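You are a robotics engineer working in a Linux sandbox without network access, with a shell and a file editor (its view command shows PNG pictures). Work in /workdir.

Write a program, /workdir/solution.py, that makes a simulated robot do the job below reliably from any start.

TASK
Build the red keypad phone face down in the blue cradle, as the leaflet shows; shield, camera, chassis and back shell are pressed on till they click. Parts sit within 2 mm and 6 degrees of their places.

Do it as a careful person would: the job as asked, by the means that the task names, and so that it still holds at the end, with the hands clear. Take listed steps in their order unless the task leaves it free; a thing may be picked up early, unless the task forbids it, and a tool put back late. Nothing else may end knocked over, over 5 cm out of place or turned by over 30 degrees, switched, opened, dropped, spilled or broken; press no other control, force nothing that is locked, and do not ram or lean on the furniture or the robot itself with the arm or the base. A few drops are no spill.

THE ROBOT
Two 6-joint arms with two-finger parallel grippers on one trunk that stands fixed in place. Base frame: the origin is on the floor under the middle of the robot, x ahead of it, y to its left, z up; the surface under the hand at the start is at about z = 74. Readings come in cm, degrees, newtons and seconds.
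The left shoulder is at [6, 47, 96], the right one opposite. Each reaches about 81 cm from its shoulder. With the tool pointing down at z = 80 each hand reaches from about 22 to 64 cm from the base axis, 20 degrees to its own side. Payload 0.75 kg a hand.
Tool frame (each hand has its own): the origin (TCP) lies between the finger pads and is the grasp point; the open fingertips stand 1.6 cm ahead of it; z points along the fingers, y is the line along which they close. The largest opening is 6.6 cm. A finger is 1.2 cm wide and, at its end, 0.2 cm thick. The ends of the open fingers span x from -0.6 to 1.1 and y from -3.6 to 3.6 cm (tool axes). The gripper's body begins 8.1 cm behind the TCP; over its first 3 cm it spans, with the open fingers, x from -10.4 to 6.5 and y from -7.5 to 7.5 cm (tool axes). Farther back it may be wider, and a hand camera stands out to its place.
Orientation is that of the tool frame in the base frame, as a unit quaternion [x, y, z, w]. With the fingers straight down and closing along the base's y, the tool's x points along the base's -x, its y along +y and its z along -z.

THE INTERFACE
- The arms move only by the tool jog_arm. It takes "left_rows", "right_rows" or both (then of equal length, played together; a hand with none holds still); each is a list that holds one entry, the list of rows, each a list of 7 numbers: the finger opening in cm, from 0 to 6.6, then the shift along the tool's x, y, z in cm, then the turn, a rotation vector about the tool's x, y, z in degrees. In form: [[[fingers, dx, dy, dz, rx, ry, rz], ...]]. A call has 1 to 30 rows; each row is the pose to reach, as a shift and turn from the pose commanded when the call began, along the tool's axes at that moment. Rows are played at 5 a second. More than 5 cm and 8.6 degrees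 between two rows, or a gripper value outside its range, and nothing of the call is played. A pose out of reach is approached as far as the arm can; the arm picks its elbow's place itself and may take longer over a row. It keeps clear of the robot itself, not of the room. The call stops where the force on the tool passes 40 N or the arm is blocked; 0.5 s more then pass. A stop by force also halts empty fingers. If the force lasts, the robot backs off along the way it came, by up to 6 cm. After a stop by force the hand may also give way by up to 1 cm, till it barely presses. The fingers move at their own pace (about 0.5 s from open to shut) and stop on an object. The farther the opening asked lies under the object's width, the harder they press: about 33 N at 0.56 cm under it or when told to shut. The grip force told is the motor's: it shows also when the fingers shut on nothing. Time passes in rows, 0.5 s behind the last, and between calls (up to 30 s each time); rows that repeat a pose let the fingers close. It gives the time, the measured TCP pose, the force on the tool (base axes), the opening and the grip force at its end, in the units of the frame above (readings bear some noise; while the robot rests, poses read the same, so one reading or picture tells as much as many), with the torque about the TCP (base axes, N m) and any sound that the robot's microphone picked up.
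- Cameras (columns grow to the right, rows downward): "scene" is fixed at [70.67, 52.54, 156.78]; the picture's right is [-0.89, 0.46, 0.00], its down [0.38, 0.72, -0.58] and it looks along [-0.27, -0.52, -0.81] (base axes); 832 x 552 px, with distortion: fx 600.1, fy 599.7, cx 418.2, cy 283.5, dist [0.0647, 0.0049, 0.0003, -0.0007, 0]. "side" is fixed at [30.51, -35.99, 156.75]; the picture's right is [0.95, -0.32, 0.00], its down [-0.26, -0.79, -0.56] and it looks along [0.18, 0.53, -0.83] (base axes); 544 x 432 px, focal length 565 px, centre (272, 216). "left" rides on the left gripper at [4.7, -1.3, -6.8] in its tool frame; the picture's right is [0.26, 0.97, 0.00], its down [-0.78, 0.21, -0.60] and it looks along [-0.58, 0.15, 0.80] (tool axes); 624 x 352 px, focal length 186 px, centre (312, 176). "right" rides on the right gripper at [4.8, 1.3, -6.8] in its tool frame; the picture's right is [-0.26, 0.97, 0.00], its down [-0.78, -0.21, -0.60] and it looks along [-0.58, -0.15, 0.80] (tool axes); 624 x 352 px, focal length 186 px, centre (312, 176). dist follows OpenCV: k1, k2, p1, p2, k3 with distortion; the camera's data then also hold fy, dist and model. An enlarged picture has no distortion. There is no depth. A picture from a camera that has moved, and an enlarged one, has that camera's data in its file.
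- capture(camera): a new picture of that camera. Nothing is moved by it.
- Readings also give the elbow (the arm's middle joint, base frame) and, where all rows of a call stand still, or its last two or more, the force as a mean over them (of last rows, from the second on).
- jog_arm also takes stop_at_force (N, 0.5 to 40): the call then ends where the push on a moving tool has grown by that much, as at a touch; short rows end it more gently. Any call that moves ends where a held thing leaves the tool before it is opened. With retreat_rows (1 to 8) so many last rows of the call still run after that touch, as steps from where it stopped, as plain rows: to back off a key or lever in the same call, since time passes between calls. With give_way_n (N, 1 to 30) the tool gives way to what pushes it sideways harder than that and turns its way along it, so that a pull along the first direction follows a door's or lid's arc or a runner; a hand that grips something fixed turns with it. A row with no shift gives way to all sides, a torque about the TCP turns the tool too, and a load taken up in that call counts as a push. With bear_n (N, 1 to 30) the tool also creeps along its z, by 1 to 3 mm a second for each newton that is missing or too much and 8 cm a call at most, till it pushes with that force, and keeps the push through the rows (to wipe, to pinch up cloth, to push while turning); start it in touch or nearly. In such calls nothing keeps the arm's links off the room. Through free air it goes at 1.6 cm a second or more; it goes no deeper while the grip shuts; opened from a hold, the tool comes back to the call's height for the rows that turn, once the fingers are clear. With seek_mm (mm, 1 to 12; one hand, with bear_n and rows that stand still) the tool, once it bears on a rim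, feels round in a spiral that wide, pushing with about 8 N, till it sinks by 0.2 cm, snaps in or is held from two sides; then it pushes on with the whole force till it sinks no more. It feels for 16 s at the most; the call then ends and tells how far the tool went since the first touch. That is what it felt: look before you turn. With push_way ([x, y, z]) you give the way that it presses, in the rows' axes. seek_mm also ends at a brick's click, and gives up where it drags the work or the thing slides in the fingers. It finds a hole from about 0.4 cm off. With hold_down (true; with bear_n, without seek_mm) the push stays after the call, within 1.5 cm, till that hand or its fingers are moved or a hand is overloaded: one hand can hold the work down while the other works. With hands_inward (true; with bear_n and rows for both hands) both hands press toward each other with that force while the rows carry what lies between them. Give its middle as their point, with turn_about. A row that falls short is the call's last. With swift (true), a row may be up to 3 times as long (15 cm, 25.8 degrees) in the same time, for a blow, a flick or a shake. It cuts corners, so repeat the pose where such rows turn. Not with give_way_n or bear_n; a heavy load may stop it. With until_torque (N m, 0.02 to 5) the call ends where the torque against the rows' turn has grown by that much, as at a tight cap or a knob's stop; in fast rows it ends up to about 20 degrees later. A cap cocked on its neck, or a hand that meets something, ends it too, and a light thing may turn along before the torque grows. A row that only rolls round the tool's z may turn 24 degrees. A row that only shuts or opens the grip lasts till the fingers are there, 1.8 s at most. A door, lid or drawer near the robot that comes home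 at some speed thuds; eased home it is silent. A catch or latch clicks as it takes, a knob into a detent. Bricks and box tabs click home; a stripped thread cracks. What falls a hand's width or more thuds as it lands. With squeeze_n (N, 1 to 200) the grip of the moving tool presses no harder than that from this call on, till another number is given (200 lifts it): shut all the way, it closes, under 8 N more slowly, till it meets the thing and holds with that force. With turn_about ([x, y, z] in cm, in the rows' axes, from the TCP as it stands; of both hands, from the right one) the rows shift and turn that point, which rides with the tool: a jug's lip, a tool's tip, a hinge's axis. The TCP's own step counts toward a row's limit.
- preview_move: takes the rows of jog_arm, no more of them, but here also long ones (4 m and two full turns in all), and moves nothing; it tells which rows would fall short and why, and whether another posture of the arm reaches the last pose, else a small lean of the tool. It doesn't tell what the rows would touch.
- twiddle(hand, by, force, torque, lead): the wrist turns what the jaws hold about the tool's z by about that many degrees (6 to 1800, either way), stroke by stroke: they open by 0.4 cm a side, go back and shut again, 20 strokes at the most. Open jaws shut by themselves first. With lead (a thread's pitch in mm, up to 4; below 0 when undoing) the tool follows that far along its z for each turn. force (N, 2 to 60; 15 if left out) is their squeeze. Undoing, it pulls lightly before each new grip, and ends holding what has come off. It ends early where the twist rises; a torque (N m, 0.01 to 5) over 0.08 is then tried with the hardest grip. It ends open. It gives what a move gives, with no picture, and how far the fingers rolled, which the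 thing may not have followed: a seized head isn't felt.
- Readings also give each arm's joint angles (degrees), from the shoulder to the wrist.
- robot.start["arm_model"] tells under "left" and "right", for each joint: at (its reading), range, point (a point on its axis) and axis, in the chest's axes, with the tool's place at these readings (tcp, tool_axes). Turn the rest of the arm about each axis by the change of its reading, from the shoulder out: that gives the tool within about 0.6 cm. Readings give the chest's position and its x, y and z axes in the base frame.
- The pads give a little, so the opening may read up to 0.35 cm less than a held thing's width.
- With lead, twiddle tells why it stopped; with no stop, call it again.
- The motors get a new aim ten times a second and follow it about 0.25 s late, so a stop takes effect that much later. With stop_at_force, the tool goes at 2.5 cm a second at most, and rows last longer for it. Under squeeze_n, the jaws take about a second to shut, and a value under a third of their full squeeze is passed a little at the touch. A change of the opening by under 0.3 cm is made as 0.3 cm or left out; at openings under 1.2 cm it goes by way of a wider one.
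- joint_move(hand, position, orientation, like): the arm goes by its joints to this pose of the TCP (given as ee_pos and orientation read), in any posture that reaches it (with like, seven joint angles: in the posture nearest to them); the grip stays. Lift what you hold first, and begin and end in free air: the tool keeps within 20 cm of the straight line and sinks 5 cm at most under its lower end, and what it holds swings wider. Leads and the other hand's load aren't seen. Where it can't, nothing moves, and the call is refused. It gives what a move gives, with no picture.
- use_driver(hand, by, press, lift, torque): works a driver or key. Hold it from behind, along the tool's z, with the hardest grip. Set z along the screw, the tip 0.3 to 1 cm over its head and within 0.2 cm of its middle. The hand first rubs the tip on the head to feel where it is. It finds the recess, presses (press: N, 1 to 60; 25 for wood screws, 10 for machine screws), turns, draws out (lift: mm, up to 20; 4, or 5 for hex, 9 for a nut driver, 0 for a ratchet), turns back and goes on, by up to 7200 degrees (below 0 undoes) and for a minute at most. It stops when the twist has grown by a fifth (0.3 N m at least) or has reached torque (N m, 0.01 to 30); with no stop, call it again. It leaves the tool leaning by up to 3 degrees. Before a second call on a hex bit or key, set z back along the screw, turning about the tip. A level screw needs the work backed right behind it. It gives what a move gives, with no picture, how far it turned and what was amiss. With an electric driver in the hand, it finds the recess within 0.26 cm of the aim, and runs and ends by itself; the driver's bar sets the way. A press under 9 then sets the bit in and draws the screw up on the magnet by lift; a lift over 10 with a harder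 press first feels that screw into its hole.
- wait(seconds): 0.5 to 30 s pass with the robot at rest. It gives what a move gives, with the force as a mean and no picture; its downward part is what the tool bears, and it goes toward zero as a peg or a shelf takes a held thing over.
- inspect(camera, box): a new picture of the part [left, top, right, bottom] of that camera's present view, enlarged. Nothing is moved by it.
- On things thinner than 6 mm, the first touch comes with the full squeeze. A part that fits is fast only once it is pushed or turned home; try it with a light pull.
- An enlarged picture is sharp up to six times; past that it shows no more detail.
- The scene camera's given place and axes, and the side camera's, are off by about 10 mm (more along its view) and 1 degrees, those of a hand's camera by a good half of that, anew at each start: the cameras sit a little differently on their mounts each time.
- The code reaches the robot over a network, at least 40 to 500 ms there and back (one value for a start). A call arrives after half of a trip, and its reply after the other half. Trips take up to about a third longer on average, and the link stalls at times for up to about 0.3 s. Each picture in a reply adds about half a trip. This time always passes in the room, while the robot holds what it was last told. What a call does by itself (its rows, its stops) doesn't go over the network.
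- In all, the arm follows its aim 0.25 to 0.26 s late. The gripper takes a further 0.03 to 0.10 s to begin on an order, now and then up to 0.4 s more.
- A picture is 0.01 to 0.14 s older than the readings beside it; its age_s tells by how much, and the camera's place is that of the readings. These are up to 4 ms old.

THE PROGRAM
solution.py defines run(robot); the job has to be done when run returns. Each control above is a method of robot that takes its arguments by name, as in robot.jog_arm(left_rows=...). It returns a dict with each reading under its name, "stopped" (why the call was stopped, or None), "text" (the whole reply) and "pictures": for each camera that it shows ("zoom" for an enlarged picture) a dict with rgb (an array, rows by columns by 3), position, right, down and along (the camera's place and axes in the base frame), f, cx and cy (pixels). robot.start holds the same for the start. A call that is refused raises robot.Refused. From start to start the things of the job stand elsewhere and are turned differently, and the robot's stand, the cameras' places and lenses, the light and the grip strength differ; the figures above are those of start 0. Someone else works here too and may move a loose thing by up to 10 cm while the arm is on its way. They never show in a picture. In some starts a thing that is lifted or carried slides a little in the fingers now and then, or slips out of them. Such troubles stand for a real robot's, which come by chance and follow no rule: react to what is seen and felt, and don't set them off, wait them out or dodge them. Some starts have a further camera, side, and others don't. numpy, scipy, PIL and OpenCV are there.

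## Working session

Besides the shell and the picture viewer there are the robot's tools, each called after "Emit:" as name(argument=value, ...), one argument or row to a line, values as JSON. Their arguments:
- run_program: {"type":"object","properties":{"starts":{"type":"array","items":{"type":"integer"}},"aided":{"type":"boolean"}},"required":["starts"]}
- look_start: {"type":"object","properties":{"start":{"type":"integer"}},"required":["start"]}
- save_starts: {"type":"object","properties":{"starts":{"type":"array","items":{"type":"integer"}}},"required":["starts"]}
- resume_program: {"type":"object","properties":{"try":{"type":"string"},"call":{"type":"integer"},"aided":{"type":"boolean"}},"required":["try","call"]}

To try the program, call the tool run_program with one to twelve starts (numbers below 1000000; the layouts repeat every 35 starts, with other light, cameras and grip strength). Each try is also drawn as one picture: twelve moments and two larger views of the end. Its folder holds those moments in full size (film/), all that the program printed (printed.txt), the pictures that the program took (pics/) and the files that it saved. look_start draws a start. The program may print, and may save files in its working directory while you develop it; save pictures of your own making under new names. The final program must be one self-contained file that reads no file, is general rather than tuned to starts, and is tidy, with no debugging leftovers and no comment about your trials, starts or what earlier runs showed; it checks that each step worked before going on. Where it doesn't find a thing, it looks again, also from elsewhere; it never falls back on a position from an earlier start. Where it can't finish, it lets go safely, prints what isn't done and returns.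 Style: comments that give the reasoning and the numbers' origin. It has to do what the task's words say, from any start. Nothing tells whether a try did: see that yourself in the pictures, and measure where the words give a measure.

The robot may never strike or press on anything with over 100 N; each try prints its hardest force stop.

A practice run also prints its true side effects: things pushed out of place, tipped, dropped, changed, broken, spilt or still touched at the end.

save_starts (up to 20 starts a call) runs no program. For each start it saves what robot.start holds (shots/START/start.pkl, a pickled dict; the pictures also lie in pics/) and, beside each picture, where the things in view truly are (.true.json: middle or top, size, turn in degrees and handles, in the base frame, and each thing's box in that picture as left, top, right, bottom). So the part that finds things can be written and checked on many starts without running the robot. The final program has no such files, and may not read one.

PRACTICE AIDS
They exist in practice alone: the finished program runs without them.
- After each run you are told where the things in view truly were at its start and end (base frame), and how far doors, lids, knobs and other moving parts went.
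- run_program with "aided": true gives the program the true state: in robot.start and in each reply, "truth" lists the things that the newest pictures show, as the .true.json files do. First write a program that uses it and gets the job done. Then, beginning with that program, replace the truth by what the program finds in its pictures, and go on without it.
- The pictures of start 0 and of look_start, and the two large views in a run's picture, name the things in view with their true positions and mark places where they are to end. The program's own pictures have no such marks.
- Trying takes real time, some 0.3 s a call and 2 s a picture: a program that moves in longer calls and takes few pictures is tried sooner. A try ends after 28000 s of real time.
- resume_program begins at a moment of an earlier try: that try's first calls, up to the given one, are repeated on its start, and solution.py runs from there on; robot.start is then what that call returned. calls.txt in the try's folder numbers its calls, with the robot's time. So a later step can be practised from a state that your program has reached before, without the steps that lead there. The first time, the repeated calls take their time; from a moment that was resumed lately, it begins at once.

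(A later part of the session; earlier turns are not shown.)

```bash
cd /workdir && cat src/f_scene.py
```

```text
from e_space import *

# ---------------------------------------------------------------- the scene


def misfit(seen, expected, slack):
    """How badly seen tones fit the expected ones, up to 4 (a different thing). Shade can darken anything."""
    off = seen - expected
    bright = off[..., 0] / np.where(off[..., 0] < 0, slack[..., 0] + 0.15, 0.7 * slack[..., 0])
    # Glare and the camera's tone curve change the strength of a tint more than its hue.
    power = expected[..., 1] ** 2 + expected[..., 2] ** 2
    paler = (off[..., 1] * expected[..., 1] + off[..., 2] * expected[..., 2]) ** 2 / (power + 1.2)
    return np.minimum(0.5 * bright ** 2 + 0.5 * (off[..., 1] ** 2 + off[..., 2] ** 2 - paler) / slack[..., 1] ** 2, 4)


def weigh(offsets, matches, expected, deviation):
    """Blend the candidates of each edge near its expected offset: the offset, and how sure it is."""
    weights = matches * np.exp(-0.5 * ((offsets - expected[:, None]) / np.reshape(deviation, (-1, 1))) ** 2)
    total = weights.sum(1)
    return (weights * offsets).sum(1) / np.maximum(total, 1e-9), total / (total + 0.15)


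def track(views, T, doubt, reaches):
    """Fit a pose that carries the camera to the edges of things that stay put, seeking them within fewer pixels each
    round. views(T) lists the Edges to be expected. Gives the share of them found, the pose and its covariance."""
    start, prior = T, np.linalg.inv(doubt)
    for reach in reaches:
        batches = [(-edges.leverage(T[:3, 3]), *edges.search(reach), edges.weight) for edges in views(T)]
        slopes, offsets, matches, trust = map(np.concatenate, zip(*batches))
        # Where several edges compete, a point would only hold the fit back.
        clear = trust * (matches[:, 0] / (matches.sum(1) + 1e-9)) ** 2
        step = np.zeros(6)
        for width in np.geomspace(0.7 * reach, max(0.9, reach / 5), 8):
            targets, sure = weigh(offsets, matches, slopes @ step, width)
            weighted = slopes.T * (sure * clear / (3 * width ** 2))
            covariance = np.linalg.inv(prior + weighted @ slopes)
            step = covariance @ (weighted @ targets - prior @ difference(T, start))
        T = nudged(T, step)
    return np.sum(sure * trust) / (trust.sum() + 20), T, covariance


def on_bench(points):
    return (points[..., 0] > -24) & (points[..., 0] < 15.5) & (np.abs(points[..., 1]) < 31.5)


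def in_cradle(point):
    return bool(abs(point[0]) < 7.5 and abs(point[1]) < 3.5)


class Backdrop:
    """What a picture should show of the known things, set against what it does show."""

    STEP = 4

    def __init__(self, picture, camera, things, cast):
        self.picture, self.camera = picture, camera
        shape = picture.size[::-1] // self.STEP
        rays = picture.rays(lattice(*map(np.arange, shape))[:, ::-1] * self.STEP + (self.STEP - 1) / 2)
        hits = Hits(things, camera, rays)
        downward = np.maximum(-rays @ camera[2, :3], 1e-3)
        depth = np.minimum(hits.depth, camera[2, 3] / downward)
        self.points, self.expected = carry(camera, rays * depth[:, None]), hits.tones
        # The fingers are bulkier than their model toward their roots.
        fingers = (hits.paint == PAINT_NAMES.index("finger")).reshape(shape).astype(np.uint8)
        roots = cv2.dilate(fingers * (depth.reshape(shape) < 5), np.ones((11, 11), np.uint8))
        self.open = (fingers | roots).ravel() == 0
        self.usable = self.open & on_bench(self.points)
        coarse = tones(cv2.resize(picture.soft, shape[::-1], interpolation=cv2.INTER_AREA)).reshape(-1, 3)
        # Exposure and colour cast are the common offset of all tones. An enlargement shows too little to tell it.
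        self.cast = np.median((coarse - hits.tones)[self.usable], 0) if picture.whole and self.usable.any() else cast
        self.seen = tones(picture.soft) - np.float32(self.cast)
        layers = hits.tones, PAINT_SLACK[hits.paint], np.where(self.open, depth, 0), self.usable, hits.thing > 0
        expected, slack, self.depth, self.valid, self.on_part = (
            layer.reshape(*shape, *layer.shape[1:]).repeat(self.STEP, 0).repeat(self.STEP, 1).astype(np.float32)
            for layer in layers)
        # The model's edges may lie a few pixels off, so the best of the nearby tones counts.
        moves = [(0, 0), (0, 3), (0, -3), (3, 0), (-3, 0)]
        misfits = [misfit(self.seen, np.roll(expected, move, (0, 1)), np.roll(slack, move, (0, 1))) for move in moves]
        self.strange = np.min(misfits, 0)
        # Parts bear print and small fittings that their models leave out, so a mismatch on them says less.
        self.layers = np.dstack([self.seen, self.strange * (1 - 0.45 * self.on_part)])

    def _lookup(self, image, pixels):
        pixels = pixels.astype(np.float32)
        return cv2.remap(image, pixels[..., 0], pixels[..., 1], cv2.INTER_LINEAR)

    def spots(self, part):
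        """Places where something of the part's colours and size lies that the model doesn't explain, best first."""
        shares = np.bincount(part.paints, part.areas * (1 + 2 * (part.normals[:, 2] > 0.9)))
        paints = np.flatnonzero(shares > 0.05 * shares.sum())
        fits = np.min([misfit(self.seen, PAINT_TONES[k], PAINT_SLACK[k]) for k in paints], 0)
        gain = np.maximum(self.strange - fits, 0) * self.valid * (1 - 0.7 * self.on_part)
        across = np.sqrt(part.size[0] * part.size[1]) * self.picture.f / np.percentile(self.depth[self.valid > 0], 30)
        response = cv2.GaussianBlur(gain, (0, 0), 0.35 * across) - cv2.GaussianBlur(gain, (0, 0), 0.9 * across)
        highest = cv2.dilate(response, np.ones((int(across) + 1,) * 2, np.uint8))
        rows, columns = np.nonzero((response == highest) & (response > 0.1) & (self.valid > 0))
        points = carry(self.camera, self.picture.rays(np.c_[columns, rows]) * self.depth[rows, columns, None])
        return points[np.argsort(-response[rows, columns] / (1 + length(points - part.centre()) / 25))]

    def support(self, part, poses):
        """For poses of a part: how much better the picture is explained with it there, per area of the part."""
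        views = inverse(self.camera) @ poses
        points = carry(views, part.points)
        normals = part.normals @ np.swapaxes(views[..., :3, :3], -1, -2)
        pixels = self.picture.pixels(points)
        found = self._lookup(self.layers, pixels)
        shown = self._lookup(self.depth, pixels) > points[..., 2] - 0.4
        expected = shaded(np.broadcast_to(part.paints, shown.shape), poses[..., 2, :3] @ part.normals.T)
        gain = found[..., 3] - misfit(found[..., :3], expected, PAINT_SLACK[part.paints])
        # The share of the picture that each point stands for, scaled to the distance of the first pose.
        scale = points[0, :, 2].mean() ** 2 / np.maximum(points[..., 2], 5) ** 3
        areas = part.areas * np.maximum(-np.sum(normals * points, -1), 0) * scale
        return np.sum(gain * areas * shown, -1) / part.area

    def resting(self, part, spot, relief):
        """The likeliest ways for the part to lie near a spot, as (support, pose, whether it lies flat on a face)."""
        def judge(poses, flat):
            poses, margin, ledge = relief.rest(part, poses, 0.03 if flat else 0.1)
            # A part stays only where its middle is over the points that it touches, and leans only on a ledge.
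            unlikely = 2 * np.clip(-0.1 - margin, 0, 0.5) + 0.7 * ((ledge < 0.1) & (not flat))
            return self.support(part, np.vstack([anchor[None], poses]))[1:] - unlikely, poses

        reach, centred = 0.12 * part.size[0] + 0.08, shift(*-part.middle)
        middle = spot + unit(self.camera[:3, 3] - spot) * part.size[2]
        anchor, count = pose(place=middle) @ centred, 400
        slopes = DICE.uniform(10, 70, 2 * count) * min(1, 3 / part.size[0])
        askew = spin(0, slopes) @ spin(2, DICE.uniform(0, 360, 2 * count))
        kinds = [(np.eye(4), True, 0), (spin(0, 180), True, 0.25 if part.small else 0.6), (askew, False, 0.15)]
        if part.small:
            kinds.append((spin(0, 90) @ spin(2, 90 * DICE.integers(4, size=count)), True, 0.15))
        found = []
        for attitude, flat, oddness in kinds:
            draws = max(count, np.size(attitude) // 16)
            places = pose(place=middle + DICE.normal(0, reach, (draws, 3)))
            seeds = places @ spin(2, DICE.uniform(0, 360, draws)) @ attitude @ centred
            if not flat and not part.small:
                # A large part leans only a little, and so looks much like one of the flat poses found so far.
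                steps = DICE.normal(0, 1, (2, count, 6)) * [0.4, 0.4, 0, 10, 10, 6]
                seeds = np.vstack([nudged(T, some, carry(T, part.middle)) for (_, T, _), some in zip(found, steps)])
            values, seeds = judge(seeds, flat)
            for _ in range(2):
                seed = seeds[values.argmax()]
                doubt = spread(reach / 2, reach / 2, 0, [0 if flat else min(10, 25 / part.size[0])] * 2, 10)
                about = carry(seed, part.middle)
                step, value = climb(lambda steps: judge(nudged(seed, steps, about), flat)[0],
                                    np.zeros(6), doubt, 6, 120)
                found.append((value - oddness, judge(nudged(seed, step[None], about), flat)[1][0], flat))
                values[length(difference(seeds, seed)[:, 3:]) < 60] = -9
        return sorted(found, key=lambda entry: -entry[0])


class Scene:
    """Where the parts are, kept up to date from the hand cameras."""

    # Between two looks a part near the hand may have been nudged; this also lets the nearest view outweigh older ones.
    DRIFT = spread(0.03, 0.03, 0.005, 0.1, 0.1, 0.4)
    LYING = spread(0.1, 0.1, 0.015, 0.3, 0.3, 3)
    LOOSE = spread(0.1, 0.1, 0.1, 5, 5, 5)

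    def __init__(self):
        self.bench, self.parts = kit()
        self.shares, self.evidence, self.agreement = {}, {}, 0

    def things(self, *but):
        return [self.bench] + [part for part in self.parts if part.known and part.grip is None and part not in but]

    def assume_seated(self, part):
        part.pose, part.known, part.spread = part.twin(part.goal(), part.pose), True, self.LYING / 4

    def snapshot(self):
        return self.shares, self.evidence, [(part.pose, part.grip, part.spread) for part in self.parts]

    def restore(self, snapshot):
        self.shares, self.evidence, states = snapshot
        for part, state in zip(self.parts, states):
            part.pose, part.grip, part.spread = state

    def backdrop(self, arm, picture, tool, *but):
        riders = [thing for thing in arm.riders(tool) if thing not in but]
        backdrop = Backdrop(picture, tool @ arm.mount, self.things(*but) + riders, arm.cast)
        arm.cast = backdrop.cast
        return backdrop

    def align(self, arm, picture, doubt, tries):
        """The tool's rough pose and its covariance, from the best of fits that start within the doubt about it."""
        things, reach = self.things(), np.sqrt(np.diag(doubt)[:3].max()) * picture.f / 8

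        def views(tool):
            return [Edges(picture, tool @ arm.mount, things + arm.riders(tool), range(len(things)))]

        starts = DICE.multivariate_normal(np.zeros(6), 0.6 * doubt, tries) * (np.arange(tries) > 0)[:, None]
        reaches = [pixels for pixels in (30, 22, 15, 10, 6, 3) if pixels < 4 * reach + 7]
        fits = [track(views, start, doubt, reaches) for start in nudged(arm.tool, starts)]
        _, tool, covariance = max(fits, key=lambda fit: fit[0])
        return tool, 4 * covariance

    def fit(self, arm, pictures, tool, doubt):
        """Fit the tool's pose and the parts' poses to the edges in pictures from one place; the first is a whole view.
        Notes for each thing in view what share of its edges was found, and returns the tool's pose."""
        things = self.things() + arm.riders(tool)
        used = [k for k, thing in enumerate(things) if thing not in arm.fingers]
        # What lies under a cover that has clicked shows too little of itself to be followed.
        free = [thing for thing in things if isinstance(thing, Part)]
        free = free[max((k for k, part in enumerate(free) if part.fitted and part.clicks and part.covers), default=0):]
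        column = {thing: slice(7 * k + 6, 7 * k + 12) for k, thing in enumerate(free)}
        covariance = np.zeros((7 * len(free) + 6,) * 2)
        covariance[:6, :6] = doubt
        for part in free:
            # Little shows of what lies under a held cover, and the cover's own edges must not draw it along.
            near = length(part.centre() - tool[:3, 3]) < 6 + part.size[0] / 2
            near &= part is arm.held or not (arm.held and arm.held.covers)
            covariance[column[part], column[part]] = part.spread + self.DRIFT * (1 if near else 0.05)
            # Blur and shade change a part's seeming size by some 0.2 mm, which must not be taken for distance.
            covariance[column[part].stop, column[part].stop] = (0.025 / part.size[:2].mean()) ** 2
        prior, gone = np.linalg.inv(covariance), np.zeros(len(covariance))
        # The arm creeps a little between the pictures.
        creeps = [inverse(arm.tool) @ arm.tool_at(picture.joints) for picture in pictures]
        for count in (1, len(pictures), len(pictures)):
            batches = []
            for picture, creep in zip(pictures[:count], creeps):
                arm.riders(tool @ creep)
                edges = Edges(picture, tool @ creep @ arm.mount, things, used)
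                slopes = np.zeros((len(edges.thing), len(prior)))
                slopes[:, :6] = -edges.leverage(tool[:3, 3])
                for part in free:
                    own = edges.thing == things.index(part)
                    slopes[own, column[part]] = edges.leverage(part.pose[:3, 3])[own]
                    slopes[own, column[part].stop] = np.sum(edges.gain[own] * (edges.world[own] - part.centre()), 1)
                    slopes[own, :6] *= part is not arm.held
                deviation = np.clip(np.sqrt(np.sum(slopes @ covariance * slopes, 1)), 1.2, 9)
                offsets, matches = edges.search(int(2.5 * deviation.max(initial=1)))
                batches.append((slopes, offsets, matches, deviation, edges.weight, edges.thing))
            slopes, offsets, matches, deviation, trust, owner = map(np.concatenate, zip(*batches))
            step = np.zeros(len(prior))
            for narrowing in np.linspace(1, 0, 6):
                width = deviation ** narrowing
                targets, sure = weigh(offsets, matches, slopes @ step, width)
                # Neighbouring points share their errors, so each counts as a third.
                weighted = slopes.T * (sure * trust / (3 * width ** 2))
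                covariance = np.linalg.inv(prior + weighted @ slopes)
                step = covariance @ (weighted @ targets - prior @ gone)
            gone += step
            gone[12::7] = 0
            arm.riders(tool)
            for part in free:
                part.pose = nudged(part.pose, step[column[part]])
            if arm.held:
                arm.held.grip = inverse(tool) @ arm.held.pose
            tool = nudged(tool, step[:6])
            posterior, covariance = covariance, 4 * covariance
        arm.riders(tool)
        for part in free:
            part.spread = posterior[column[part], column[part]]
        totals, hits = (np.bincount(owner, weights, len(things)) for weights in (trust, trust * sure))
        self.shares = {thing: hit / total for thing, hit, total in zip(things, hits, totals) if total > 8}
        self.evidence = dict(zip(things, hits - 0.7 * (totals - hits)))
        still = [thing is not arm.held for thing in things]
        self.agreement = hits @ still / (totals @ still + 10)
        return tool

    def look(self, arm, point=None, across=None):
        """Take the whole view and, if wanted, an enlargement at a point of the scene; update the arm and the parts."""
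        pictures = [arm.picture()]
        if point is not None:
            pictures.append(arm.picture(carry(inverse(arm.tool), point), across))
        before, doubt = self.snapshot(), arm.tool_spread()
        # A right fit finds 0.5 to 0.9 of the expected edges. One at the low end stands only after a wider search,
        # and a poor one only if even that search comes back to where the joints say the tool is.
        for wider, tries, enough in ((0, 1 + int(5 * np.sqrt(doubt[0, 0])), 0.55), (1, 20, 0.45)):
            widened = doubt + wider * spread(np.ones(3), np.full(3, 2))
            tool = self.fit(arm, pictures, *self.align(arm, pictures[0], widened, tries))
            off = difference(tool, arm.tool)
            if self.agreement > (0.25 if wider and length(off[:3]) < 0.2 and length(off[3:]) < 0.6 else enough):
                arm.learn(tool)
                return pictures
            self.restore(before)
        return None

    def refind(self, arm, part, pictures):
        """Search close by for a part that has settled, or slid in the fingers, farther than its edges can be followed.
        The result stands only if clearly more of the part's edges are found with it."""
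        tool, before, share, evidence = arm.tool, self.snapshot(), self.shares.get(part, 0), self.evidence[part]
        backdrop, about = self.backdrop(arm, pictures[-1], tool, part), part.centre()
        doubt = np.r_[np.full(3, 0.2), np.full(3, min(12, 25 / part.size[0]))]
        if part is arm.held:
            about, doubt = carry(tool, TIP), np.array([0.25, 0.02, 0.25, 1, 12, 1])
        axes = np.kron(np.eye(2), tool[:3, :3] if part is arm.held else np.eye(3))

        def merit(steps):
            poses = np.vstack([part.pose[None], nudged(part.pose, steps @ axes.T, about)])
            return backdrop.support(part, poses)[1:] - 0.03 * length(steps / doubt) ** 2

        part.pose = nudged(part.pose, axes @ climb(merit, np.zeros(6), spread(doubt), 9)[0], about)
        if part is arm.held:
            part.grip = inverse(tool) @ part.pose
        part.spread = self.LOOSE / 2
        self.fit(arm, pictures, tool, arm.tool_spread())
        if self.shares.get(part, 0) < share + 0.08 or self.evidence[part] < evidence:
            self.restore(before)

    def settle(self, arm, part, pictures, level, floating=False):
        """Try whether a part lies as level and as high as another pose. The dark gaps and shadows round a small part
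        can make it seem larger, and so nearer and askew; the plain reading stands unless the pictures deny it."""
        before, share = self.snapshot(), self.shares.get(part, 0)
        eye, seen = carry(inverse(level) @ arm.tool, arm.mount[:3, 3]), inverse(level) @ part.pose
        top = carry(seen, part.high * UP)
        top = eye + (top - eye) * (part.high[2] - eye[2]) / (top[2] - eye[2])
        part.pose, part.spread = level @ shift(top[0], top[1], 0) @ spin(2, heading(seen)), self.LYING
        self.fit(arm, pictures, arm.tool, arm.tool_spread())
        if self.shares.get(part, 0) < (0.5 if floating else max(share - (0.02 if part.covers else 0.08), 0.45)):
            self.restore(before)

    def orient(self, arm, part, pictures, like):
        """Once a part's outline is placed, its small marks tell its ends and its faces apart. If they don't, or if
        it has been fitted, it is taken to be turned as in another pose, or else upright."""
        turns = spin(2, np.arange(0, 360, 90 if np.ptp(part.size[:2]) < 0.25 * part.size[0] else 180))
        turns = np.vstack([turns, spin(0, 180) @ turns]) if part.small else turns
        ways = part.pose @ pose(place=part.middle) @ turns @ pose(place=-part.middle)
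        merits = self.backdrop(arm, pictures[-1], arm.tool, part).support(part, ways)
        alike = np.sum(ways[:, :3, :3] * like[:3, :3], (1, 2))
        best = np.argmax(merits + 0.025 * alike + part.fitted * (alike > 2.9) + 0.03 * ways[:, 2, 2])
        part.pose = part.twin(ways[best], like)
        if best:
            part.spread = part.spread + self.LYING
            self.fit(arm, pictures, arm.tool, arm.tool_spread())

    def review(self, arm, part, pictures, like=None):
        """Weigh the readings of a lying part that its edges alone leave open."""
        self.orient(arm, part, pictures, part.pose if like is None else like)
        if length(part.pose[:3, 3] - part.goal()[:3, 3]) < 0.6 and tilt(part.pose) < 30:
            before = self.snapshot()
            self.settle(arm, part, pictures, part.goal())
            # A large part that is beside its place rests on the rim or the pins, not on the floor.
            if not (part.small or part.seated(0.3, 5)):
                self.restore(before)
        elif part.small and tilt(part.pose) < 20:
            level = pose(place=part.pose[:3, 3]) @ spin(2, heading(part.pose))
            relief = Relief(self.things(part), -0.05)
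            (rests, level), (_, margin), _ = relief.rest(part, np.array([part.pose, level]), 0.03)
            if margin > 0 and (tilt(part.pose) > 1 or abs((part.pose - level)[2, 3]) > 0.03):
                self.settle(arm, part, pictures, level, (part.pose - rests)[2, 3] > 0.1)

    def guesses(self, backdrop, part, spot, relief):
        """The poses worth a close check for a part near a spot, as (pose, whether it lies flat), best first."""
        found = backdrop.resting(part, spot, relief)[:1]
        if found[0][0] > 0.3 and not part.small:
            # The spot may have been anywhere on a large part.
            found += backdrop.resting(part, carry(found[0][1], part.middle), relief)[:1]
        if in_cradle(spot):
            # The relief knows no holes and no sloping rims, and the crowded phone lends a part much less support.
            # Glare can take all of it, but a large part's edges still tell.
            own = np.array([part.pose, part.twin(part.goal(), part.pose)])
            found += zip(backdrop.support(part, own) + part.covers, own, (False, True))
        found = [entry for entry in found if entry[0] > (0.12 if in_cradle(entry[1][:3, 3]) else 0.8)]
        return [entry[1:] for entry in sorted(found, key=lambda entry: -entry[0])[:1 + 2 * in_cradle(spot)]]

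    def find(self, arm, part, whole):
        """Search a whole view for a part that is not where it was thought to be, and check each candidate closely."""
        before, part.known, tool = part.pose, False, arm.tool_at(whole.joints)
        relief, spots = Relief(self.things(), -0.05), list(self.backdrop(arm, whole, tool).spots(part)[:3])
        if in_cradle(part.centre()) and whole.inside(whole.pixels(carry(inverse(tool @ arm.mount), part.centre())), 40):
            spots.insert(0, part.centre())
        for spot in spots:
            pictures = [whole, arm.picture(carry(inverse(arm.tool), spot), 2 + 1.3 * part.size[0])]
            for guess, flat in self.guesses(self.backdrop(arm, pictures[1], arm.tool), part, spot, relief):
                state = self.snapshot()
                part.pose, part.known = guess, True
                for _ in range(2):
                    part.spread = self.LYING if flat else self.LOOSE
                    self.fit(arm, pictures, arm.tool, arm.tool_spread())
                if self.shares.get(part, 0) < 0.6 and not flat:
                    self.refind(arm, part, pictures)
                self.review(arm, part, pictures, before)
                if self.shares.get(part, 0) > 0.5:
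                    return True
                self.restore(state)
                part.known = False
        return False


def calibrate_mount(arm):
    """Find how the camera sits on the gripper, from pictures of the fingers at three openings. False if it fails."""
    shots = []
    for opening in (1.5, 4.0, OPEN):
        arm.grip(opening, 1)
        shots += [(arm.gap, picture) for picture in (arm.picture(), arm.picture(TIP, 2 + opening / 2))]
    stated, doubt = arm.read_mount, spread(np.full(3, 0.7), np.full(3, 0.5))

    def views(some):
        def edges(mount):
            for arm.gap, picture in some:
                yield Edges(picture, mount, arm.riders(np.eye(4)), [0, 1], 4)
        return edges

    # The camera is off most along its view, so the fit starts from several places on that line.
    starts = stated @ shift(0, 0, np.array([0, -0.8, 0.8, -1.8, 1.8]))
    rough = max((track(views(shots[::2]), start, doubt, (24, 10, 4)) for start in starts), key=lambda fit: fit[0])[1]
    share, mount, _ = track(views(shots), rough, doubt, (8, 3))
    if share > 0.7:
        arm.mount = mount
    return share > 0.7
```

```bash
cd /workdir && cat src/e_space.py src/g_plan.py
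```

```text
from a_geometry import *
from b_models import *
from c_vision import *
from d_arm import *

# ------------------------------------------------------- parts and free space


class Part(Thing):
    """A part of the phone. seat is its place in the frame of its host; it looks the same every period degrees."""

    def __init__(self, build, host, seat, period=360, clicks=False, hollow=False, body=None):
        x, y = STANDS[build.__name__][:2]
        self.name, self.pose, self.own_solids = build.__name__, shift(x, y, STAND), build()
        self.host, self.seat, self.period, self.clicks, self.hollow = host, shift(*seat), period, clicks, hollow
        self.body = body or self.own_solids[0]  # what the fingers may grip
        self.known, self.fitted, self.grip, self.spread = False, False, None, spread(np.ones(6))
        self.load([])
        self.small, self.flat, self.covers = self.size[0] < 3, 3 <= self.size[0] <= 10, self.size[0] > 10

    def load(self, riders):
        """Set up the part's shape, alone or together with other parts that sit in it."""
        solids = [solid.moved(rider.seats()[self]) for rider in riders for solid in rider.solids]
        super().__init__(self.name, self.own_solids + solids, self.pose)
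        self.hull = self.corners[ConvexHull(self.corners).vertices]
        self._sample_faces()
        # Points that may touch a support. A hollow part rests on its rim alone.
        step = max(0.15, self.size[0] / 60)
        outline = cv2.convexHull(self.corners[:, :2].astype(np.float32))[:, 0]
        rim = around(outline, step)
        upper = self.solids[0].corners[:, 2].max()
        sole = self.points[(self.normals[:, 2] < -0.9) & (not self.hollow)]
        crown = self.points[self.points[:, 2] > upper - 0.01]
        self.feet = np.vstack([np.c_[rim, np.full(len(rim), z)] for z in (0, upper)] + [sole[::2], crown[::4]])

    def _sample_faces(self):
        """Evenly spread points on the outside, with paint and normal, found by rays from six sides."""
        step = np.sqrt(self.size[0] * self.size[1] / np.clip(25 * self.size[0] * self.size[1], 110, 300))
        found, alone = [], [Thing("", self.solids)]
        for axis in range(3):
            counts = [1 if k == axis else max(2, round(self.size[k] / step)) for k in range(3)]
            grid = lattice(*[(np.arange(n) + 0.5) / n - 0.5 for n in counts]) * self.size + self.middle
            area = np.prod(self.size) / self.size[axis] / len(grid)
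            for side in SIDES:
                eye = self.middle + 1000 * side * np.eye(3)[axis]
                hits = Hits(alone, pose(place=eye), grid - eye)
                good = (hits.thing == 0) & (hits.normal[:, axis] * side > 0.7)
                points = eye + hits.depth[good, None] * (grid - eye)[good]
                found.append((points, hits.normal[good], hits.paint[good], area / np.abs(hits.normal[good, axis])))
        # Small marks would fall between the points, so each gets one of its own.
        marks = [solid for solid in self.solids if solid.flat and solid.radius < min(0.6, self.size[0] / 8)]
        area = 0.02 * self.size[0] * self.size[1]
        found += [([mark.middle], [UP], [PAINT_NAMES.index(mark.paint)], [area]) for mark in marks]
        self.points, self.normals, self.paints, self.areas = map(np.concatenate, zip(*found))
        self.areas *= self.paints != PAINT_NAMES.index("glass")
        self.area = self.areas[self.normals[:, 2] > 0.7].sum()

    def twin(self, T, like):
        """Of the poses that look like T, the one turned least from another pose."""
        turned = heading(inverse(T) @ like)
        return T @ spin(2, np.round(turned / self.period) * self.period if self.period else turned)

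    def goal(self):
        return self.host.pose @ self.seat

    def seats(self):
        """The part's place in the frame of its host, of that one's host, and so on."""
        outer = self.host.seats() if isinstance(self.host, Part) else {}
        return {self.host: self.seat} | {host: seat @ self.seat for host, seat in outer.items()}

    def offset(self):
        return difference(self.pose, self.twin(self.goal(), self.pose))

    def seated(self, within, degrees=3.3):
        """Whether the part lies no farther aside of its place than this, and about as level and low as that allows.
        The pockets leave 0.5 mm all round, and a part that has caught on a wall lies at least twice as far aside.
        The smallest parts can lie turned by more than the task allows even in their pockets, hence the degrees."""
        off, radius, rise = self.offset(), self.size[:2].max() / 2, 0.7 * (within - 0.1)
        aside = length(off[:2]) + 0.7 * radius * abs(np.radians(off[5])) - 0.02 * self.small
        level = length(off[3:5]) < 0.7 + np.degrees(rise / radius) and abs(off[2]) < 0.1 + 1.5 * rise + 0.15 / radius
        return bool(aside < within and abs(off[5]) < degrees and level)

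    def passable(self):
        """Whether the part lies within the task's 2 mm and 6 degrees, less what the measurement may be off."""
        return self.seated(0.22 if self.clicks else 0.16, 5)

    def welcome(self):
        """Whether the part's host lies in its own place, as far as is known."""
        return not isinstance(self.host, Part) or (self.host.known and self.host.seated(0.25, 5))

    def offers(self):
        """Poses, relative to the goal, in which the part may be offered to its place, and the cost of each. A round
        part may have any heading. A small one may go in with one edge first, which lets the hand lean farther."""
        if not self.period:
            return spin(2, np.arange(0, 360, 20)), np.zeros(18)
        slants = [spin(axis, degrees) for axis in (0, 1) for degrees in (-9, -5, 5, 9) if self.size[0] < 1.5]
        slants = np.array([np.eye(4), *slants])
        return shift(0, 0, -carry(slants, self.corners)[..., 2].min(1)) @ slants, (tilt(slants) / 4) ** 2


def kit():
    """The bench, and the parts in the order of the leaflet."""
    cradle = Thing("bench", bench())
    front = Part(housing, cradle, (0, 0, 1.4), body=block(0, 0, 12.4, 5.4, 0, 0.35, "red", 0.7))
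    # The board is too thin to be pinched off a flat top, so it is taken by its card holder.
    main = Part(board, front, (0, 0, 0.6), body=block(0.71, 0, 2.63, 1.82, 0.15, 0.44, "steel"))
    inner = Part(chassis, front, (0, 0, 0.35), clicks=True, hollow=True)
    return cradle, [
        front,
        Part(display, front, (2.0, 0, 0.135)),
        Part(keypad, front, (-2.9, 0, 0)),
        Part(earpiece, front, (5.29, 0, 0.135), 180),
        Part(microphone, front, (-5.58, 0, 0.135), 180),
        main,
        Part(shield, main, (-2.8, 0, 0.09), 180, clicks=True, hollow=True),
        Part(camera, main, (4.81, 0, 0.09), 90, clicks=True),
        Part(buzzer, main, (-4.7, -1.3, 0.09), 0),
        inner,
        Part(loudspeaker, inner, (-4.3, 0, 0.92), 0),
        Part(lamp, inner, (4.7, 1.6, 0.92), 0),
        Part(battery, inner, (0.41, 0, 0.92)),
        Part(shell, inner, (0, 0, 0.92), clicks=True, hollow=True)]


class Relief:
    """The height of things over the table, on a grid. margin widens them (or narrows them, if negative)."""

    CELL, CORNER, SHAPE = 0.05, np.array([-25.0, -42.0]), (1000, 1680)
    # Room that is not ours: the neighbouring kits, one with a tall column, and the leaflet, which leans back.
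    KEEP_OUT = [block(2, 38.5, 24, 14, 0, 3, "table"), block(2, -38.5, 24, 14, 0, 5.5, "table"),
                block(10.5, -36.8, 5, 4, 0, 19, "table"),
                *[block(26 + k, 0, 20, 90, 0, 2 * k + 1, "table") for k in range(9)]]

    def __init__(self, things, margin=0.0):
        self.map = np.zeros(self.SHAPE, np.float32)
        bodies = [solid.corners for solid in self.KEEP_OUT]
        bodies += [carry(thing.pose, solid.corners) for thing in things for solid in thing.solids if not solid.flat]
        for corners in sorted(bodies, key=lambda corners: corners[:, 2].max()):
            outline = np.rint(16 * (corners[:, 1::-1] - self.CORNER[::-1]) / self.CELL).astype(np.int32)
            cv2.fillConvexPoly(self.map, cv2.convexHull(outline), float(corners[:, 2].max()), shift=4)
        square = np.ones((2 * round(abs(margin) / self.CELL) + 1,) * 2, np.uint8)
        self.map = (cv2.dilate if margin > 0 else cv2.erode)(self.map, square)

    def at(self, points):
        cells = np.clip(((points[..., :2] - self.CORNER) / self.CELL + 0.5).astype(int), 0, np.array(self.SHAPE) - 1)
        return self.map[cells[..., 0], cells[..., 1]]

    def depth(self, poses, points):
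        """For each pose, how far its deepest point lies below the relief; negative if all are clear of it."""
        flat = poses.reshape(-1, 4, 4)
        batches = (carry(flat[k:k + 500], points) for k in range(0, len(flat), 500))
        return np.concatenate([(self.at(p) - p[..., 2]).max(-1) for p in batches]).reshape(poses.shape[:-2])

    def rest(self, part, poses, slack):
        """The poses let down till the part touches, how far its middle then lies within the points of touch,
        and how much these differ in height."""
        feet = carry(poses, part.feet)
        ground = self.at(feet)
        sunk = ground - feet[..., 2]
        deepest = sunk.max(-1)
        ways = spin(2, np.arange(0, 360, 30))[:, :2, 0]
        levers = feet[..., :2] - carry(poses, part.middle)[..., None, :2]
        reach = levers.astype(np.float32) @ ways.T.astype(np.float32)
        clear = sunk < deepest[..., None] - slack
        reach[clear] = -9
        ledge = np.where(clear, -99, ground).max(-1) - np.where(clear, 99, ground).min(-1)
        return shift(0, 0, deepest) @ poses, reach.max(-2).min(-1), ledge


def finger_points(*gaps):
    """Points round both fingers, closer toward the tips, in the tool's frame."""
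    low, high = finger()[0].corners.reshape(2, 4, 3)
    rings = []
    for back in (0, 0.15, 0.35, 0.6, 0.9, 1.3, 1.8, 2.4, 3.2, 4.1):
        corners = high + (low - high) * back / (high[0, 2] - low[0, 2])
        rings.append(around(corners, 0.13 + 0.3 * back))
    return np.vstack([(np.vstack(rings) + [0, gap / 2, 0]) * [1, side, 1] for gap in gaps for side in SIDES])


# The rest of the hand: the fingers' roots and rail, the holder that stands out on one side, the camera on the other,
# and the wrist. The outer sizes are those of the robot's description.
BODY_POINTS = np.vstack([lattice([-2.7, 0, 2.7], np.linspace(-7.5, 7.5, 8), [-5.5, -8.1, -11.0]),
                         lattice([-10.4, -8.2, -6.0], [-2.6, 0, 2.6], [-8.1, -11.0, -13.0]),
                         lattice([4.3, 6.5], [-2.4, 0, 2.4], [-6.0, -8.1]),
                         lattice([-4, 4], [-4, 4], [-14, -17, -20, -23])])
from f_scene import *

# ---------------------------------------------------------------- planning
# Each choice gets a cost: about 1 for a mild drawback, infinite where it can't be done.

DOWN = spin(1, 180)  # the tool pointing down and closing along y
SPARE = 0.36  # the least opening beyond a part's width: the gripper makes no change under 0.3 cm
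TIP_CORNERS = np.array([[-0.19, 0, 1.6], [0.82, 0, 1.6]])
TURN = 40  # the cost of each quarter turn that a part lacks to be upright, as each takes one more handling


def above(T, height):
    return shift(0, 0, height) @ T


def leaning(way, pitch):
    """The tool with its closing line level, turned to a heading and with its tips swung that way."""
    return spin(2, way) @ spin(1, -np.asarray(pitch)) @ DOWN


def grip_width(part, grasps):
    return np.ptp(grasps[..., :3, 1] @ (part.hull if part.small else part.body.corners).T, axis=-1)


def is_square(part, grasps):
    """Whether the fingers close on two opposite sides of the part."""
    line = np.abs(grasps[..., :3, 1])
    return (line[..., 2] < 0.12) & ((line[..., :2].min(-1) < 0.12) | (part.period == 0))


def grasps_for(part, at, rough=False):
    """Tool poses in the part's frame that pinch it as it lies at a pose, and how poor each hold is. A proper hold is
    square to two of its sides. A rough one closes in any level direction, to get the part out of a corner."""
    pad = lattice(np.arange(-0.4, 1, 0.06), [0], np.arange(0.03, 0.6, 0.06))
    pad = pad[(pad[:, 0] > -0.19 - 0.36 * pad[:, 2]) & (pad[:, 0] < 0.82 + 0.2 * pad[:, 2])] * [1, 1, -1] + [0, 0, 1.6]
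    ways = spin(2, np.arange(0, 360, 90 if part.period and not rough else 20))
    grasps, costs = [np.zeros((0, 4, 4))], [np.zeros(0)]
    for way in pose(at[:3, :3].T) @ ways if rough else ways:
        corners, up = carry(inverse(way), part.hull if rough and part.small else part.body.corners), (at @ way)[2, :3]
        if np.ptp(corners[:, 1]) > OPEN - 0.8 or abs(up[1]) > 0.65:
            continue
        # The flat stretch of the side that a finger meets, and its outline as seen along the closing line, with up up.
        side = corners if rough else corners[corners[:, 1] > corners[:, 1].max() - 0.05]
        level = spin(1, np.degrees(np.arctan2(up[0], up[2])))
        outline = carry(inverse(level), side)
        low, high = outline.min(0), outline.max(0)
        half = max((high[0] - low[0]) / 2 - 0.3, 0.15)
        deepest = high[2] - carry(inverse(level), corners)[:, 2].min()
        bites = [bite for bite in (0.17, 0.22, 0.28, 0.35, 0.45, 0.6, 0.8, 1.1) if bite < deepest + 0.05]
        pitch, bite, along = lattice(np.arange(-44, 53, 4), bites, np.linspace(-half, half, 2 * int(half / 0.9) + 3)).T
        tools = leaning(0, pitch)
        tools[:, 2, 3] = high[2] - bite - carry(tools, TIP_CORNERS)[..., 2].min(1)
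        pads = carry(tools, pad)
        low_enough = pads[..., 2] < high[2]
        tools[:, 0, 3] = (low[0] + high[0]) / 2 + along - np.sum(pads[..., 0] * low_enough, 1) / low_enough.sum(1)
        middle = (corners.min(0) + corners.max(0)) / 2
        tools = shift(0, middle[1], 0) @ level @ tools
        pads = carry(tools, pad)[..., ::2]
        touch = np.all((pads > side.min(0)[::2]) & (pads < side.max(0)[::2]), -1)
        area = touch.sum(1) * 0.06 ** 2
        lever = np.sum((pads[..., 0] - middle[0]) * touch, 1) / np.maximum(touch.sum(1), 1)
        aside = touch @ (pad[:, 0] - TIP[0]) / np.maximum(touch.sum(1), 1)
        cost = 1.5 * np.log(0.2 / np.clip(area, 1e-3, 0.2)) + (lever / min(4, part.size[0] / 1.5)) ** 2
        cost += np.minimum((aside / 0.17) ** 2, 3 + np.abs(aside) / 0.17) + (up[1] / 0.3) ** 2
        grasps.append((way @ tools)[area > 0.03])
        costs.append(cost[area > 0.03])
    return np.concatenate(grasps), np.concatenate(costs)


def some_of(costs, count):
    """Indices of a varied choice among the possible ones, cheap ones more often."""
    order = np.argsort(costs + 1.5 * DICE.gumbel(size=len(costs)))[:count]
    return order[np.isfinite(costs[order])]


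class Planner:
    """Weighs the ways to handle one part among the things that lie around it."""

    def __init__(self, scene, part):
        self.scene, self.part = scene, part
        things = scene.things(part)
        self.tight, self.roomy, self.wide = (Relief(things, margin) for margin in (0.05, 0.25, 1.2))
        self.bare, self.graze, self.sequels = Relief([scene.bench]), -0.03, {}

    def posture(self, arm, tools, least=1.2):
        """Cost of the arm's posture and of the camera's slant; the gripper's body must be clear.
        With the arm nearly straight, fine moves scatter three times as much in height as with a bent one."""
        room = np.minimum(arm.room(tools), arm.room(above(tools, 3)))
        slant = angle(tools[..., :3, :3] @ (TIP - arm.mount[:3, 3]), -UP)
        costs = (np.maximum(10 - room, 0) / 6) ** 2 + 0.7 * np.maximum(5.5 - room, 0) ** 2
        costs += (slant / 50) ** 2 + ((180 - tilt(tools)) / 60) ** 2
        costs = np.where((room > least) & (tilt(tools) > 126), costs, np.inf)
        able = np.isfinite(costs)
        if able.any():
            clear = -self.wide.depth(tools[able], BODY_POINTS)
            costs[able] += np.where(clear > 0.3, (np.maximum(1.8 - clear, 0) / 1.2) ** 2, np.inf)
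        return costs

    def overlap(self, relief, tools, widths, spare=SPARE):
        """How much too low the fingers are for closing or opening at these poses."""
        depths, widths = np.zeros(len(tools)), np.round(widths, 1)
        for width in np.unique(widths):
            depths[widths == width] = relief.depth(tools[widths == width], finger_points(width, width + spare))
        return depths

    def spare(self, relief, tool, width, spares, clear):
        """The first of some openings beyond a width with which the fingers stay so many cm clear of a relief."""
        return next((spare for spare in spares if self.overlap(relief, tool[None], [width], spare) < -clear), SPARE)

    def handling(self, arm, places, grasps, fall, least=1.2):
        """Cost of picking the part up at poses or, where it may be let fall by so many cm, of putting it down there."""
        tools = places @ grasps
        costs = self.posture(arm, tools, least)
        able = np.isfinite(costs)
        tools, widths = tools[able], np.broadcast_to(grip_width(self.part, grasps), able.shape)[able]
        low = self.overlap(self.tight, tools, widths)
        if fall:
            costs[able] += np.where(low < fall, (np.maximum(low + 0.03, 0) / (0.36 * fall)) ** 2, np.inf)
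        else:
            cramped = self.overlap(self.roomy, tools, widths) > 0
            costs[able] += np.where(low < self.graze, cramped + (np.clip(low + 0.1, 0, 0.3) / 0.08) ** 2, np.inf)
        return costs

    def seating(self, arm, grasps, least=1.2):
        """For each grasp: the cost of setting the part in its place, and the best way to offer it.
        The fingers may stop on a pocket's wall, as long as the part has reached the wall's sloping rim by then."""
        offers, costs = self.part.offers()
        costs = costs[:, None] + self.handling(arm, self.part.goal() @ offers[:, None], grasps, 0.25, least)
        return np.where(is_square(self.part, grasps), costs.min(0), np.inf), offers[costs.argmin(0)]

    def spots(self, count):
        """Free places on the mats and the empty stands where the part would lie flat and firmly."""
        part, tries = self.part, 1500
        places = shift(DICE.uniform(-9, 11, tries), DICE.uniform(7, 26, tries) * DICE.choice(SIDES, tries), 0)
        places = places @ spin(2, DICE.uniform(-180, 180, tries))
        batches = [self.bare.rest(part, some, 0.03) for some in np.split(places, 10)]
        places, margin, _ = map(np.concatenate, zip(*batches))
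        places = places[(margin > 0.2 * part.size[:2].min()) & (np.abs(places[:, 2, 3] - (MAT + STAND) / 2) < 0.36)]
        if part.small:
            # A small part may topple as it is let go, so the ground must be level all round.
            ground = self.bare.at(carry(places, np.c_[circle(0, 0, 1.2 + part.size[0]), np.zeros(20)]))
            places = places[np.ptp(ground, axis=1) < 0.01]
        return places[(self.wide if part.small else self.roomy).depth(places, part.hull * 1.05) < 0.03][:count]

    def turnings(self, grasps):
        """For each of some leans of the hand and each grasp: how the part would be held over level ground,
        the quarter turns that it would still lack to be upright once let go, and the cost."""
        part, pitches = self.part, np.arange(-44, 53, 2)[:, None]
        attitudes = leaning(0, pitches) @ pose(np.swapaxes(grasps[:, :3, :3], 1, 2))
        up, slope = attitudes[..., 2, :3], tilt(attitudes)
        # It stays on its side while its middle is over that side; 7 degrees are kept in hand for the jolt.
        across = np.ptp(unit(up * [1, 1, 0] + [1e-6, 0, 0]) @ part.hull.T, axis=-1)
        reach = np.degrees(np.arctan(np.ptp(part.solids[0].corners[:, 2]) / across))
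        lacking = sum(0.5 + 0.5 * np.tanh((slope + 7 - limit) / 6) for limit in (90 - reach, 90 + reach))
        askew = np.abs(slope - 90 * np.round(lacking))
        tips = np.einsum("pgi,gki->pgk", up, carry(grasps, TIP_CORNERS)).min(-1)
        fall = np.maximum((up @ part.hull.T).min(-1) - tips, 0)
        costs = TURN * lacking + (askew * max(1.5, part.size[0]) / 30) ** 2 + (fall / 0.3) ** 2
        return attitudes, np.round(lacking), costs + ((pitches - 4) / 37) ** 6

    def grounded(self, attitudes):
        """The part in these attitudes, with its middle over the origin and its lowest point on the ground."""
        middles, lowest = carry(attitudes, self.part.middle), carry(attitudes, self.part.hull)[..., 2].min(-1)
        return shift(-middles[..., 0], -middles[..., 1], -lowest) @ attitudes

    def onward(self, arms, places):
        """The least cost of the next handling, if the part rests at these poses with one and the same face up."""
        face = tuple(np.round(places[0, 2, :3], 1) + 0)
        if face not in self.sequels:
            grasps, holds = grasps_for(self.part, places[0])
            if face[2] < 0.9 and len(grasps):
                holds = holds + self.turnings(grasps)[2].min(0)
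            self.sequels[face] = []
            for arm in arms:
                few = some_of(holds, 6000 // len(self.part.offers()[0]))
                costs = holds[few] + (self.seating(arm, grasps[few])[0] if face[2] > 0.9 else 0)
                chosen = some_of(costs, 60)
                self.sequels[face].append((arm, grasps[few][chosen], costs[chosen]))
        costs = [np.min(costs + self.handling(arm, places[:, None], grasps, 0), 1, initial=np.inf)
                 for arm, grasps, costs in self.sequels[face]]
        return np.minimum(np.min(costs, 0), TURN * (1.75 - face[2]))

    def detour(self, arms, choices):
        """The best way to lay the part down for a fresh hold, for a part that is askew or out of one arm's reach.
        choices holds (arm, grasps, costs); the answer is (cost, arm, grasp, place)."""
        options = [(arm, grasps, costs, *self.turnings(grasps)) for arm, grasps, costs in choices]
        best = (np.inf, None, None, None)
        for attempt in range(6):
            spots = self.spots(80)
            for arm, grasps, costs, attitudes, lacking, turning in options * (len(spots) > 0):
                # Later rounds also try cheaper turns, which may be the only ones that the arm can make.
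                few = some_of((costs + turning).ravel() / 3 ** (attempt // 2), 70)
                lean, hold = np.unravel_index(few, turning.shape)
                held = attitudes[lean, hold]
                places = spots[:, None] @ self.grounded(spin(2, -heading(held)) @ held)
                totals = costs[hold] + turning[lean, hold] + self.handling(arm, places, grasps[hold], 0.7)
                chosen, totals = totals.argmin(1), totals.min(1)
                places, turns = places[np.arange(len(spots)), chosen], lacking[lean, hold][chosen, None]
                # The face that will come to lie on top, and the pose once the part has tipped there.
                faces = np.where(turns == 1, unit(places[:, 2, :3] * [1, 1, 0]), (1 - turns) * UP)
                normals = np.einsum("nij,nj->ni", places[:, :3, :3], faces)
                tipped = pose(turn(unit(np.cross(normals, UP)) * angle(normals, UP)[:, None]) @ places[:, :3, :3])
                rests = pose(place=spots[:, :3, 3]) @ self.grounded(tipped)
                hopeful = totals < min(best[0], totals.min() + 12)
                for face in np.unique(np.round(faces[hopeful], 1), axis=0):
                    alike = np.flatnonzero(hopeful & (length(faces - face) < 0.1))
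                    sums = totals[alike] + self.onward(arms, rests[alike])
                    if sums.min() < best[0]:
                        k = alike[sums.argmin()]
                        best = (sums.min(), arm, grasps[hold[chosen[k]]], places[k])
            if attempt and best[0] < min((costs + turning).min() for _, _, costs, _, _, turning in options) + 20:
                break
        return best

    def first_hold(self, arms, tried, bearable):
        """The arm and the grasp with which to pick the part up. tried holds those of earlier attempts;
        a direct way to the part's place is taken if its cost is bearable. For a part that lies hemmed in,
        rough holds are weighed as well, and at last those where a finger grazes something."""
        part, offers, easiest = self.part, [], np.inf
        for rough, self.graze in ((False, -0.03), (True, -0.03), (False, 0.3), (True, 0.3)):
            grasps, holds = grasps_for(part, part.pose, rough)
            choices = []
            for arm in arms:
                # A rough hold swings the part round as the fingers close, which is the worse the longer it is.
                costs = holds + rough * (9 + part.size[0]) + self.handling(arm, part.pose, grasps, 0)
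                for off in [difference(grasps, grasp) for user, grasp in tried if user is arm]:
                    costs += 4 * np.exp(-length(off[:, :3]) - length(off[:, 3:]) / 20)
                able = some_of(costs, 3000)
                if len(able):
                    choices.append((arm, grasps[able], costs[able]))
                    easiest = min(easiest, costs.min())
                if len(able) and not rough:
                    few = some_of(costs, 6000 // len(part.offers()[0]))
                    totals = costs[few] + self.seating(arm, grasps[few])[0]
                    offers.append((totals.min(), arm, grasps[few][totals.argmin()]))
            if choices and not any(offer[0] < bearable for offer in offers):
                offers.append(self.detour(arms, choices)[:3])
            offers = [offer for offer in offers if np.isfinite(offer[0])]
            if offers and easiest < 14:
                break
        if not offers:
            raise Trouble(f"no hand can take hold of the {part.name} where it lies")
        return min(offers, key=lambda offer: offer[0])[1:]

    def push(self, arms, point):
        """The arm and the tool pose for pressing on a point with the lowest edge of the shut fingertips."""
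        way, pitch = lattice(np.arange(0, 360, 10), np.arange(-40, 41, 4)).T
        edges = TIP_CORNERS.mean(0) + np.clip(pitch / 8, -1, 1)[:, None] * np.diff(TIP_CORNERS, axis=0) / 2
        tools = pose(place=point) @ leaning(way, pitch) @ pose(place=-edges)
        cramped = self.roomy.depth(tools, finger_points(0)) > -0.1
        costs = np.array([self.posture(arm, tools) + (pitch / 20) ** 2 + 5 * cramped for arm in arms])
        which, best = np.unravel_index(costs.argmin(), costs.shape)
        if not np.isfinite(costs[which, best]):
            raise Trouble(f"no hand can press on the {self.part.name}")
        return arms[which], tools[best], edges[best]

    def viewpoint(self, arm, point, distance, whim):
        """A tool pose from which a point shows clear of the fingers, nearly from above; and its cost."""
        aim = carry(arm.mount, distance * unit([0, -0.35, 1]))
        way, pitch = lattice(np.arange(0, 360, 15), np.arange(-40, 41, 10)).T
        tools = pose(place=point) @ leaning(way, pitch) @ pose(place=-aim)
        slant = angle(tools[:, :3, :3] @ (aim - arm.mount[:3, 3]), -UP)
        clear = self.wide.depth(tools, np.vstack([BODY_POINTS, finger_points(OPEN)[::5]])) < -3
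        effort = length(arm.joints_for(tools) - arm.joints) / 100
        costs = ((slant - 18) / 15) ** 2 + effort + whim * DICE.random(len(tools))
        costs = np.where(clear & (arm.room(tools) > 5), costs, np.inf)
        return costs.min(), tools[costs.argmin()]
```

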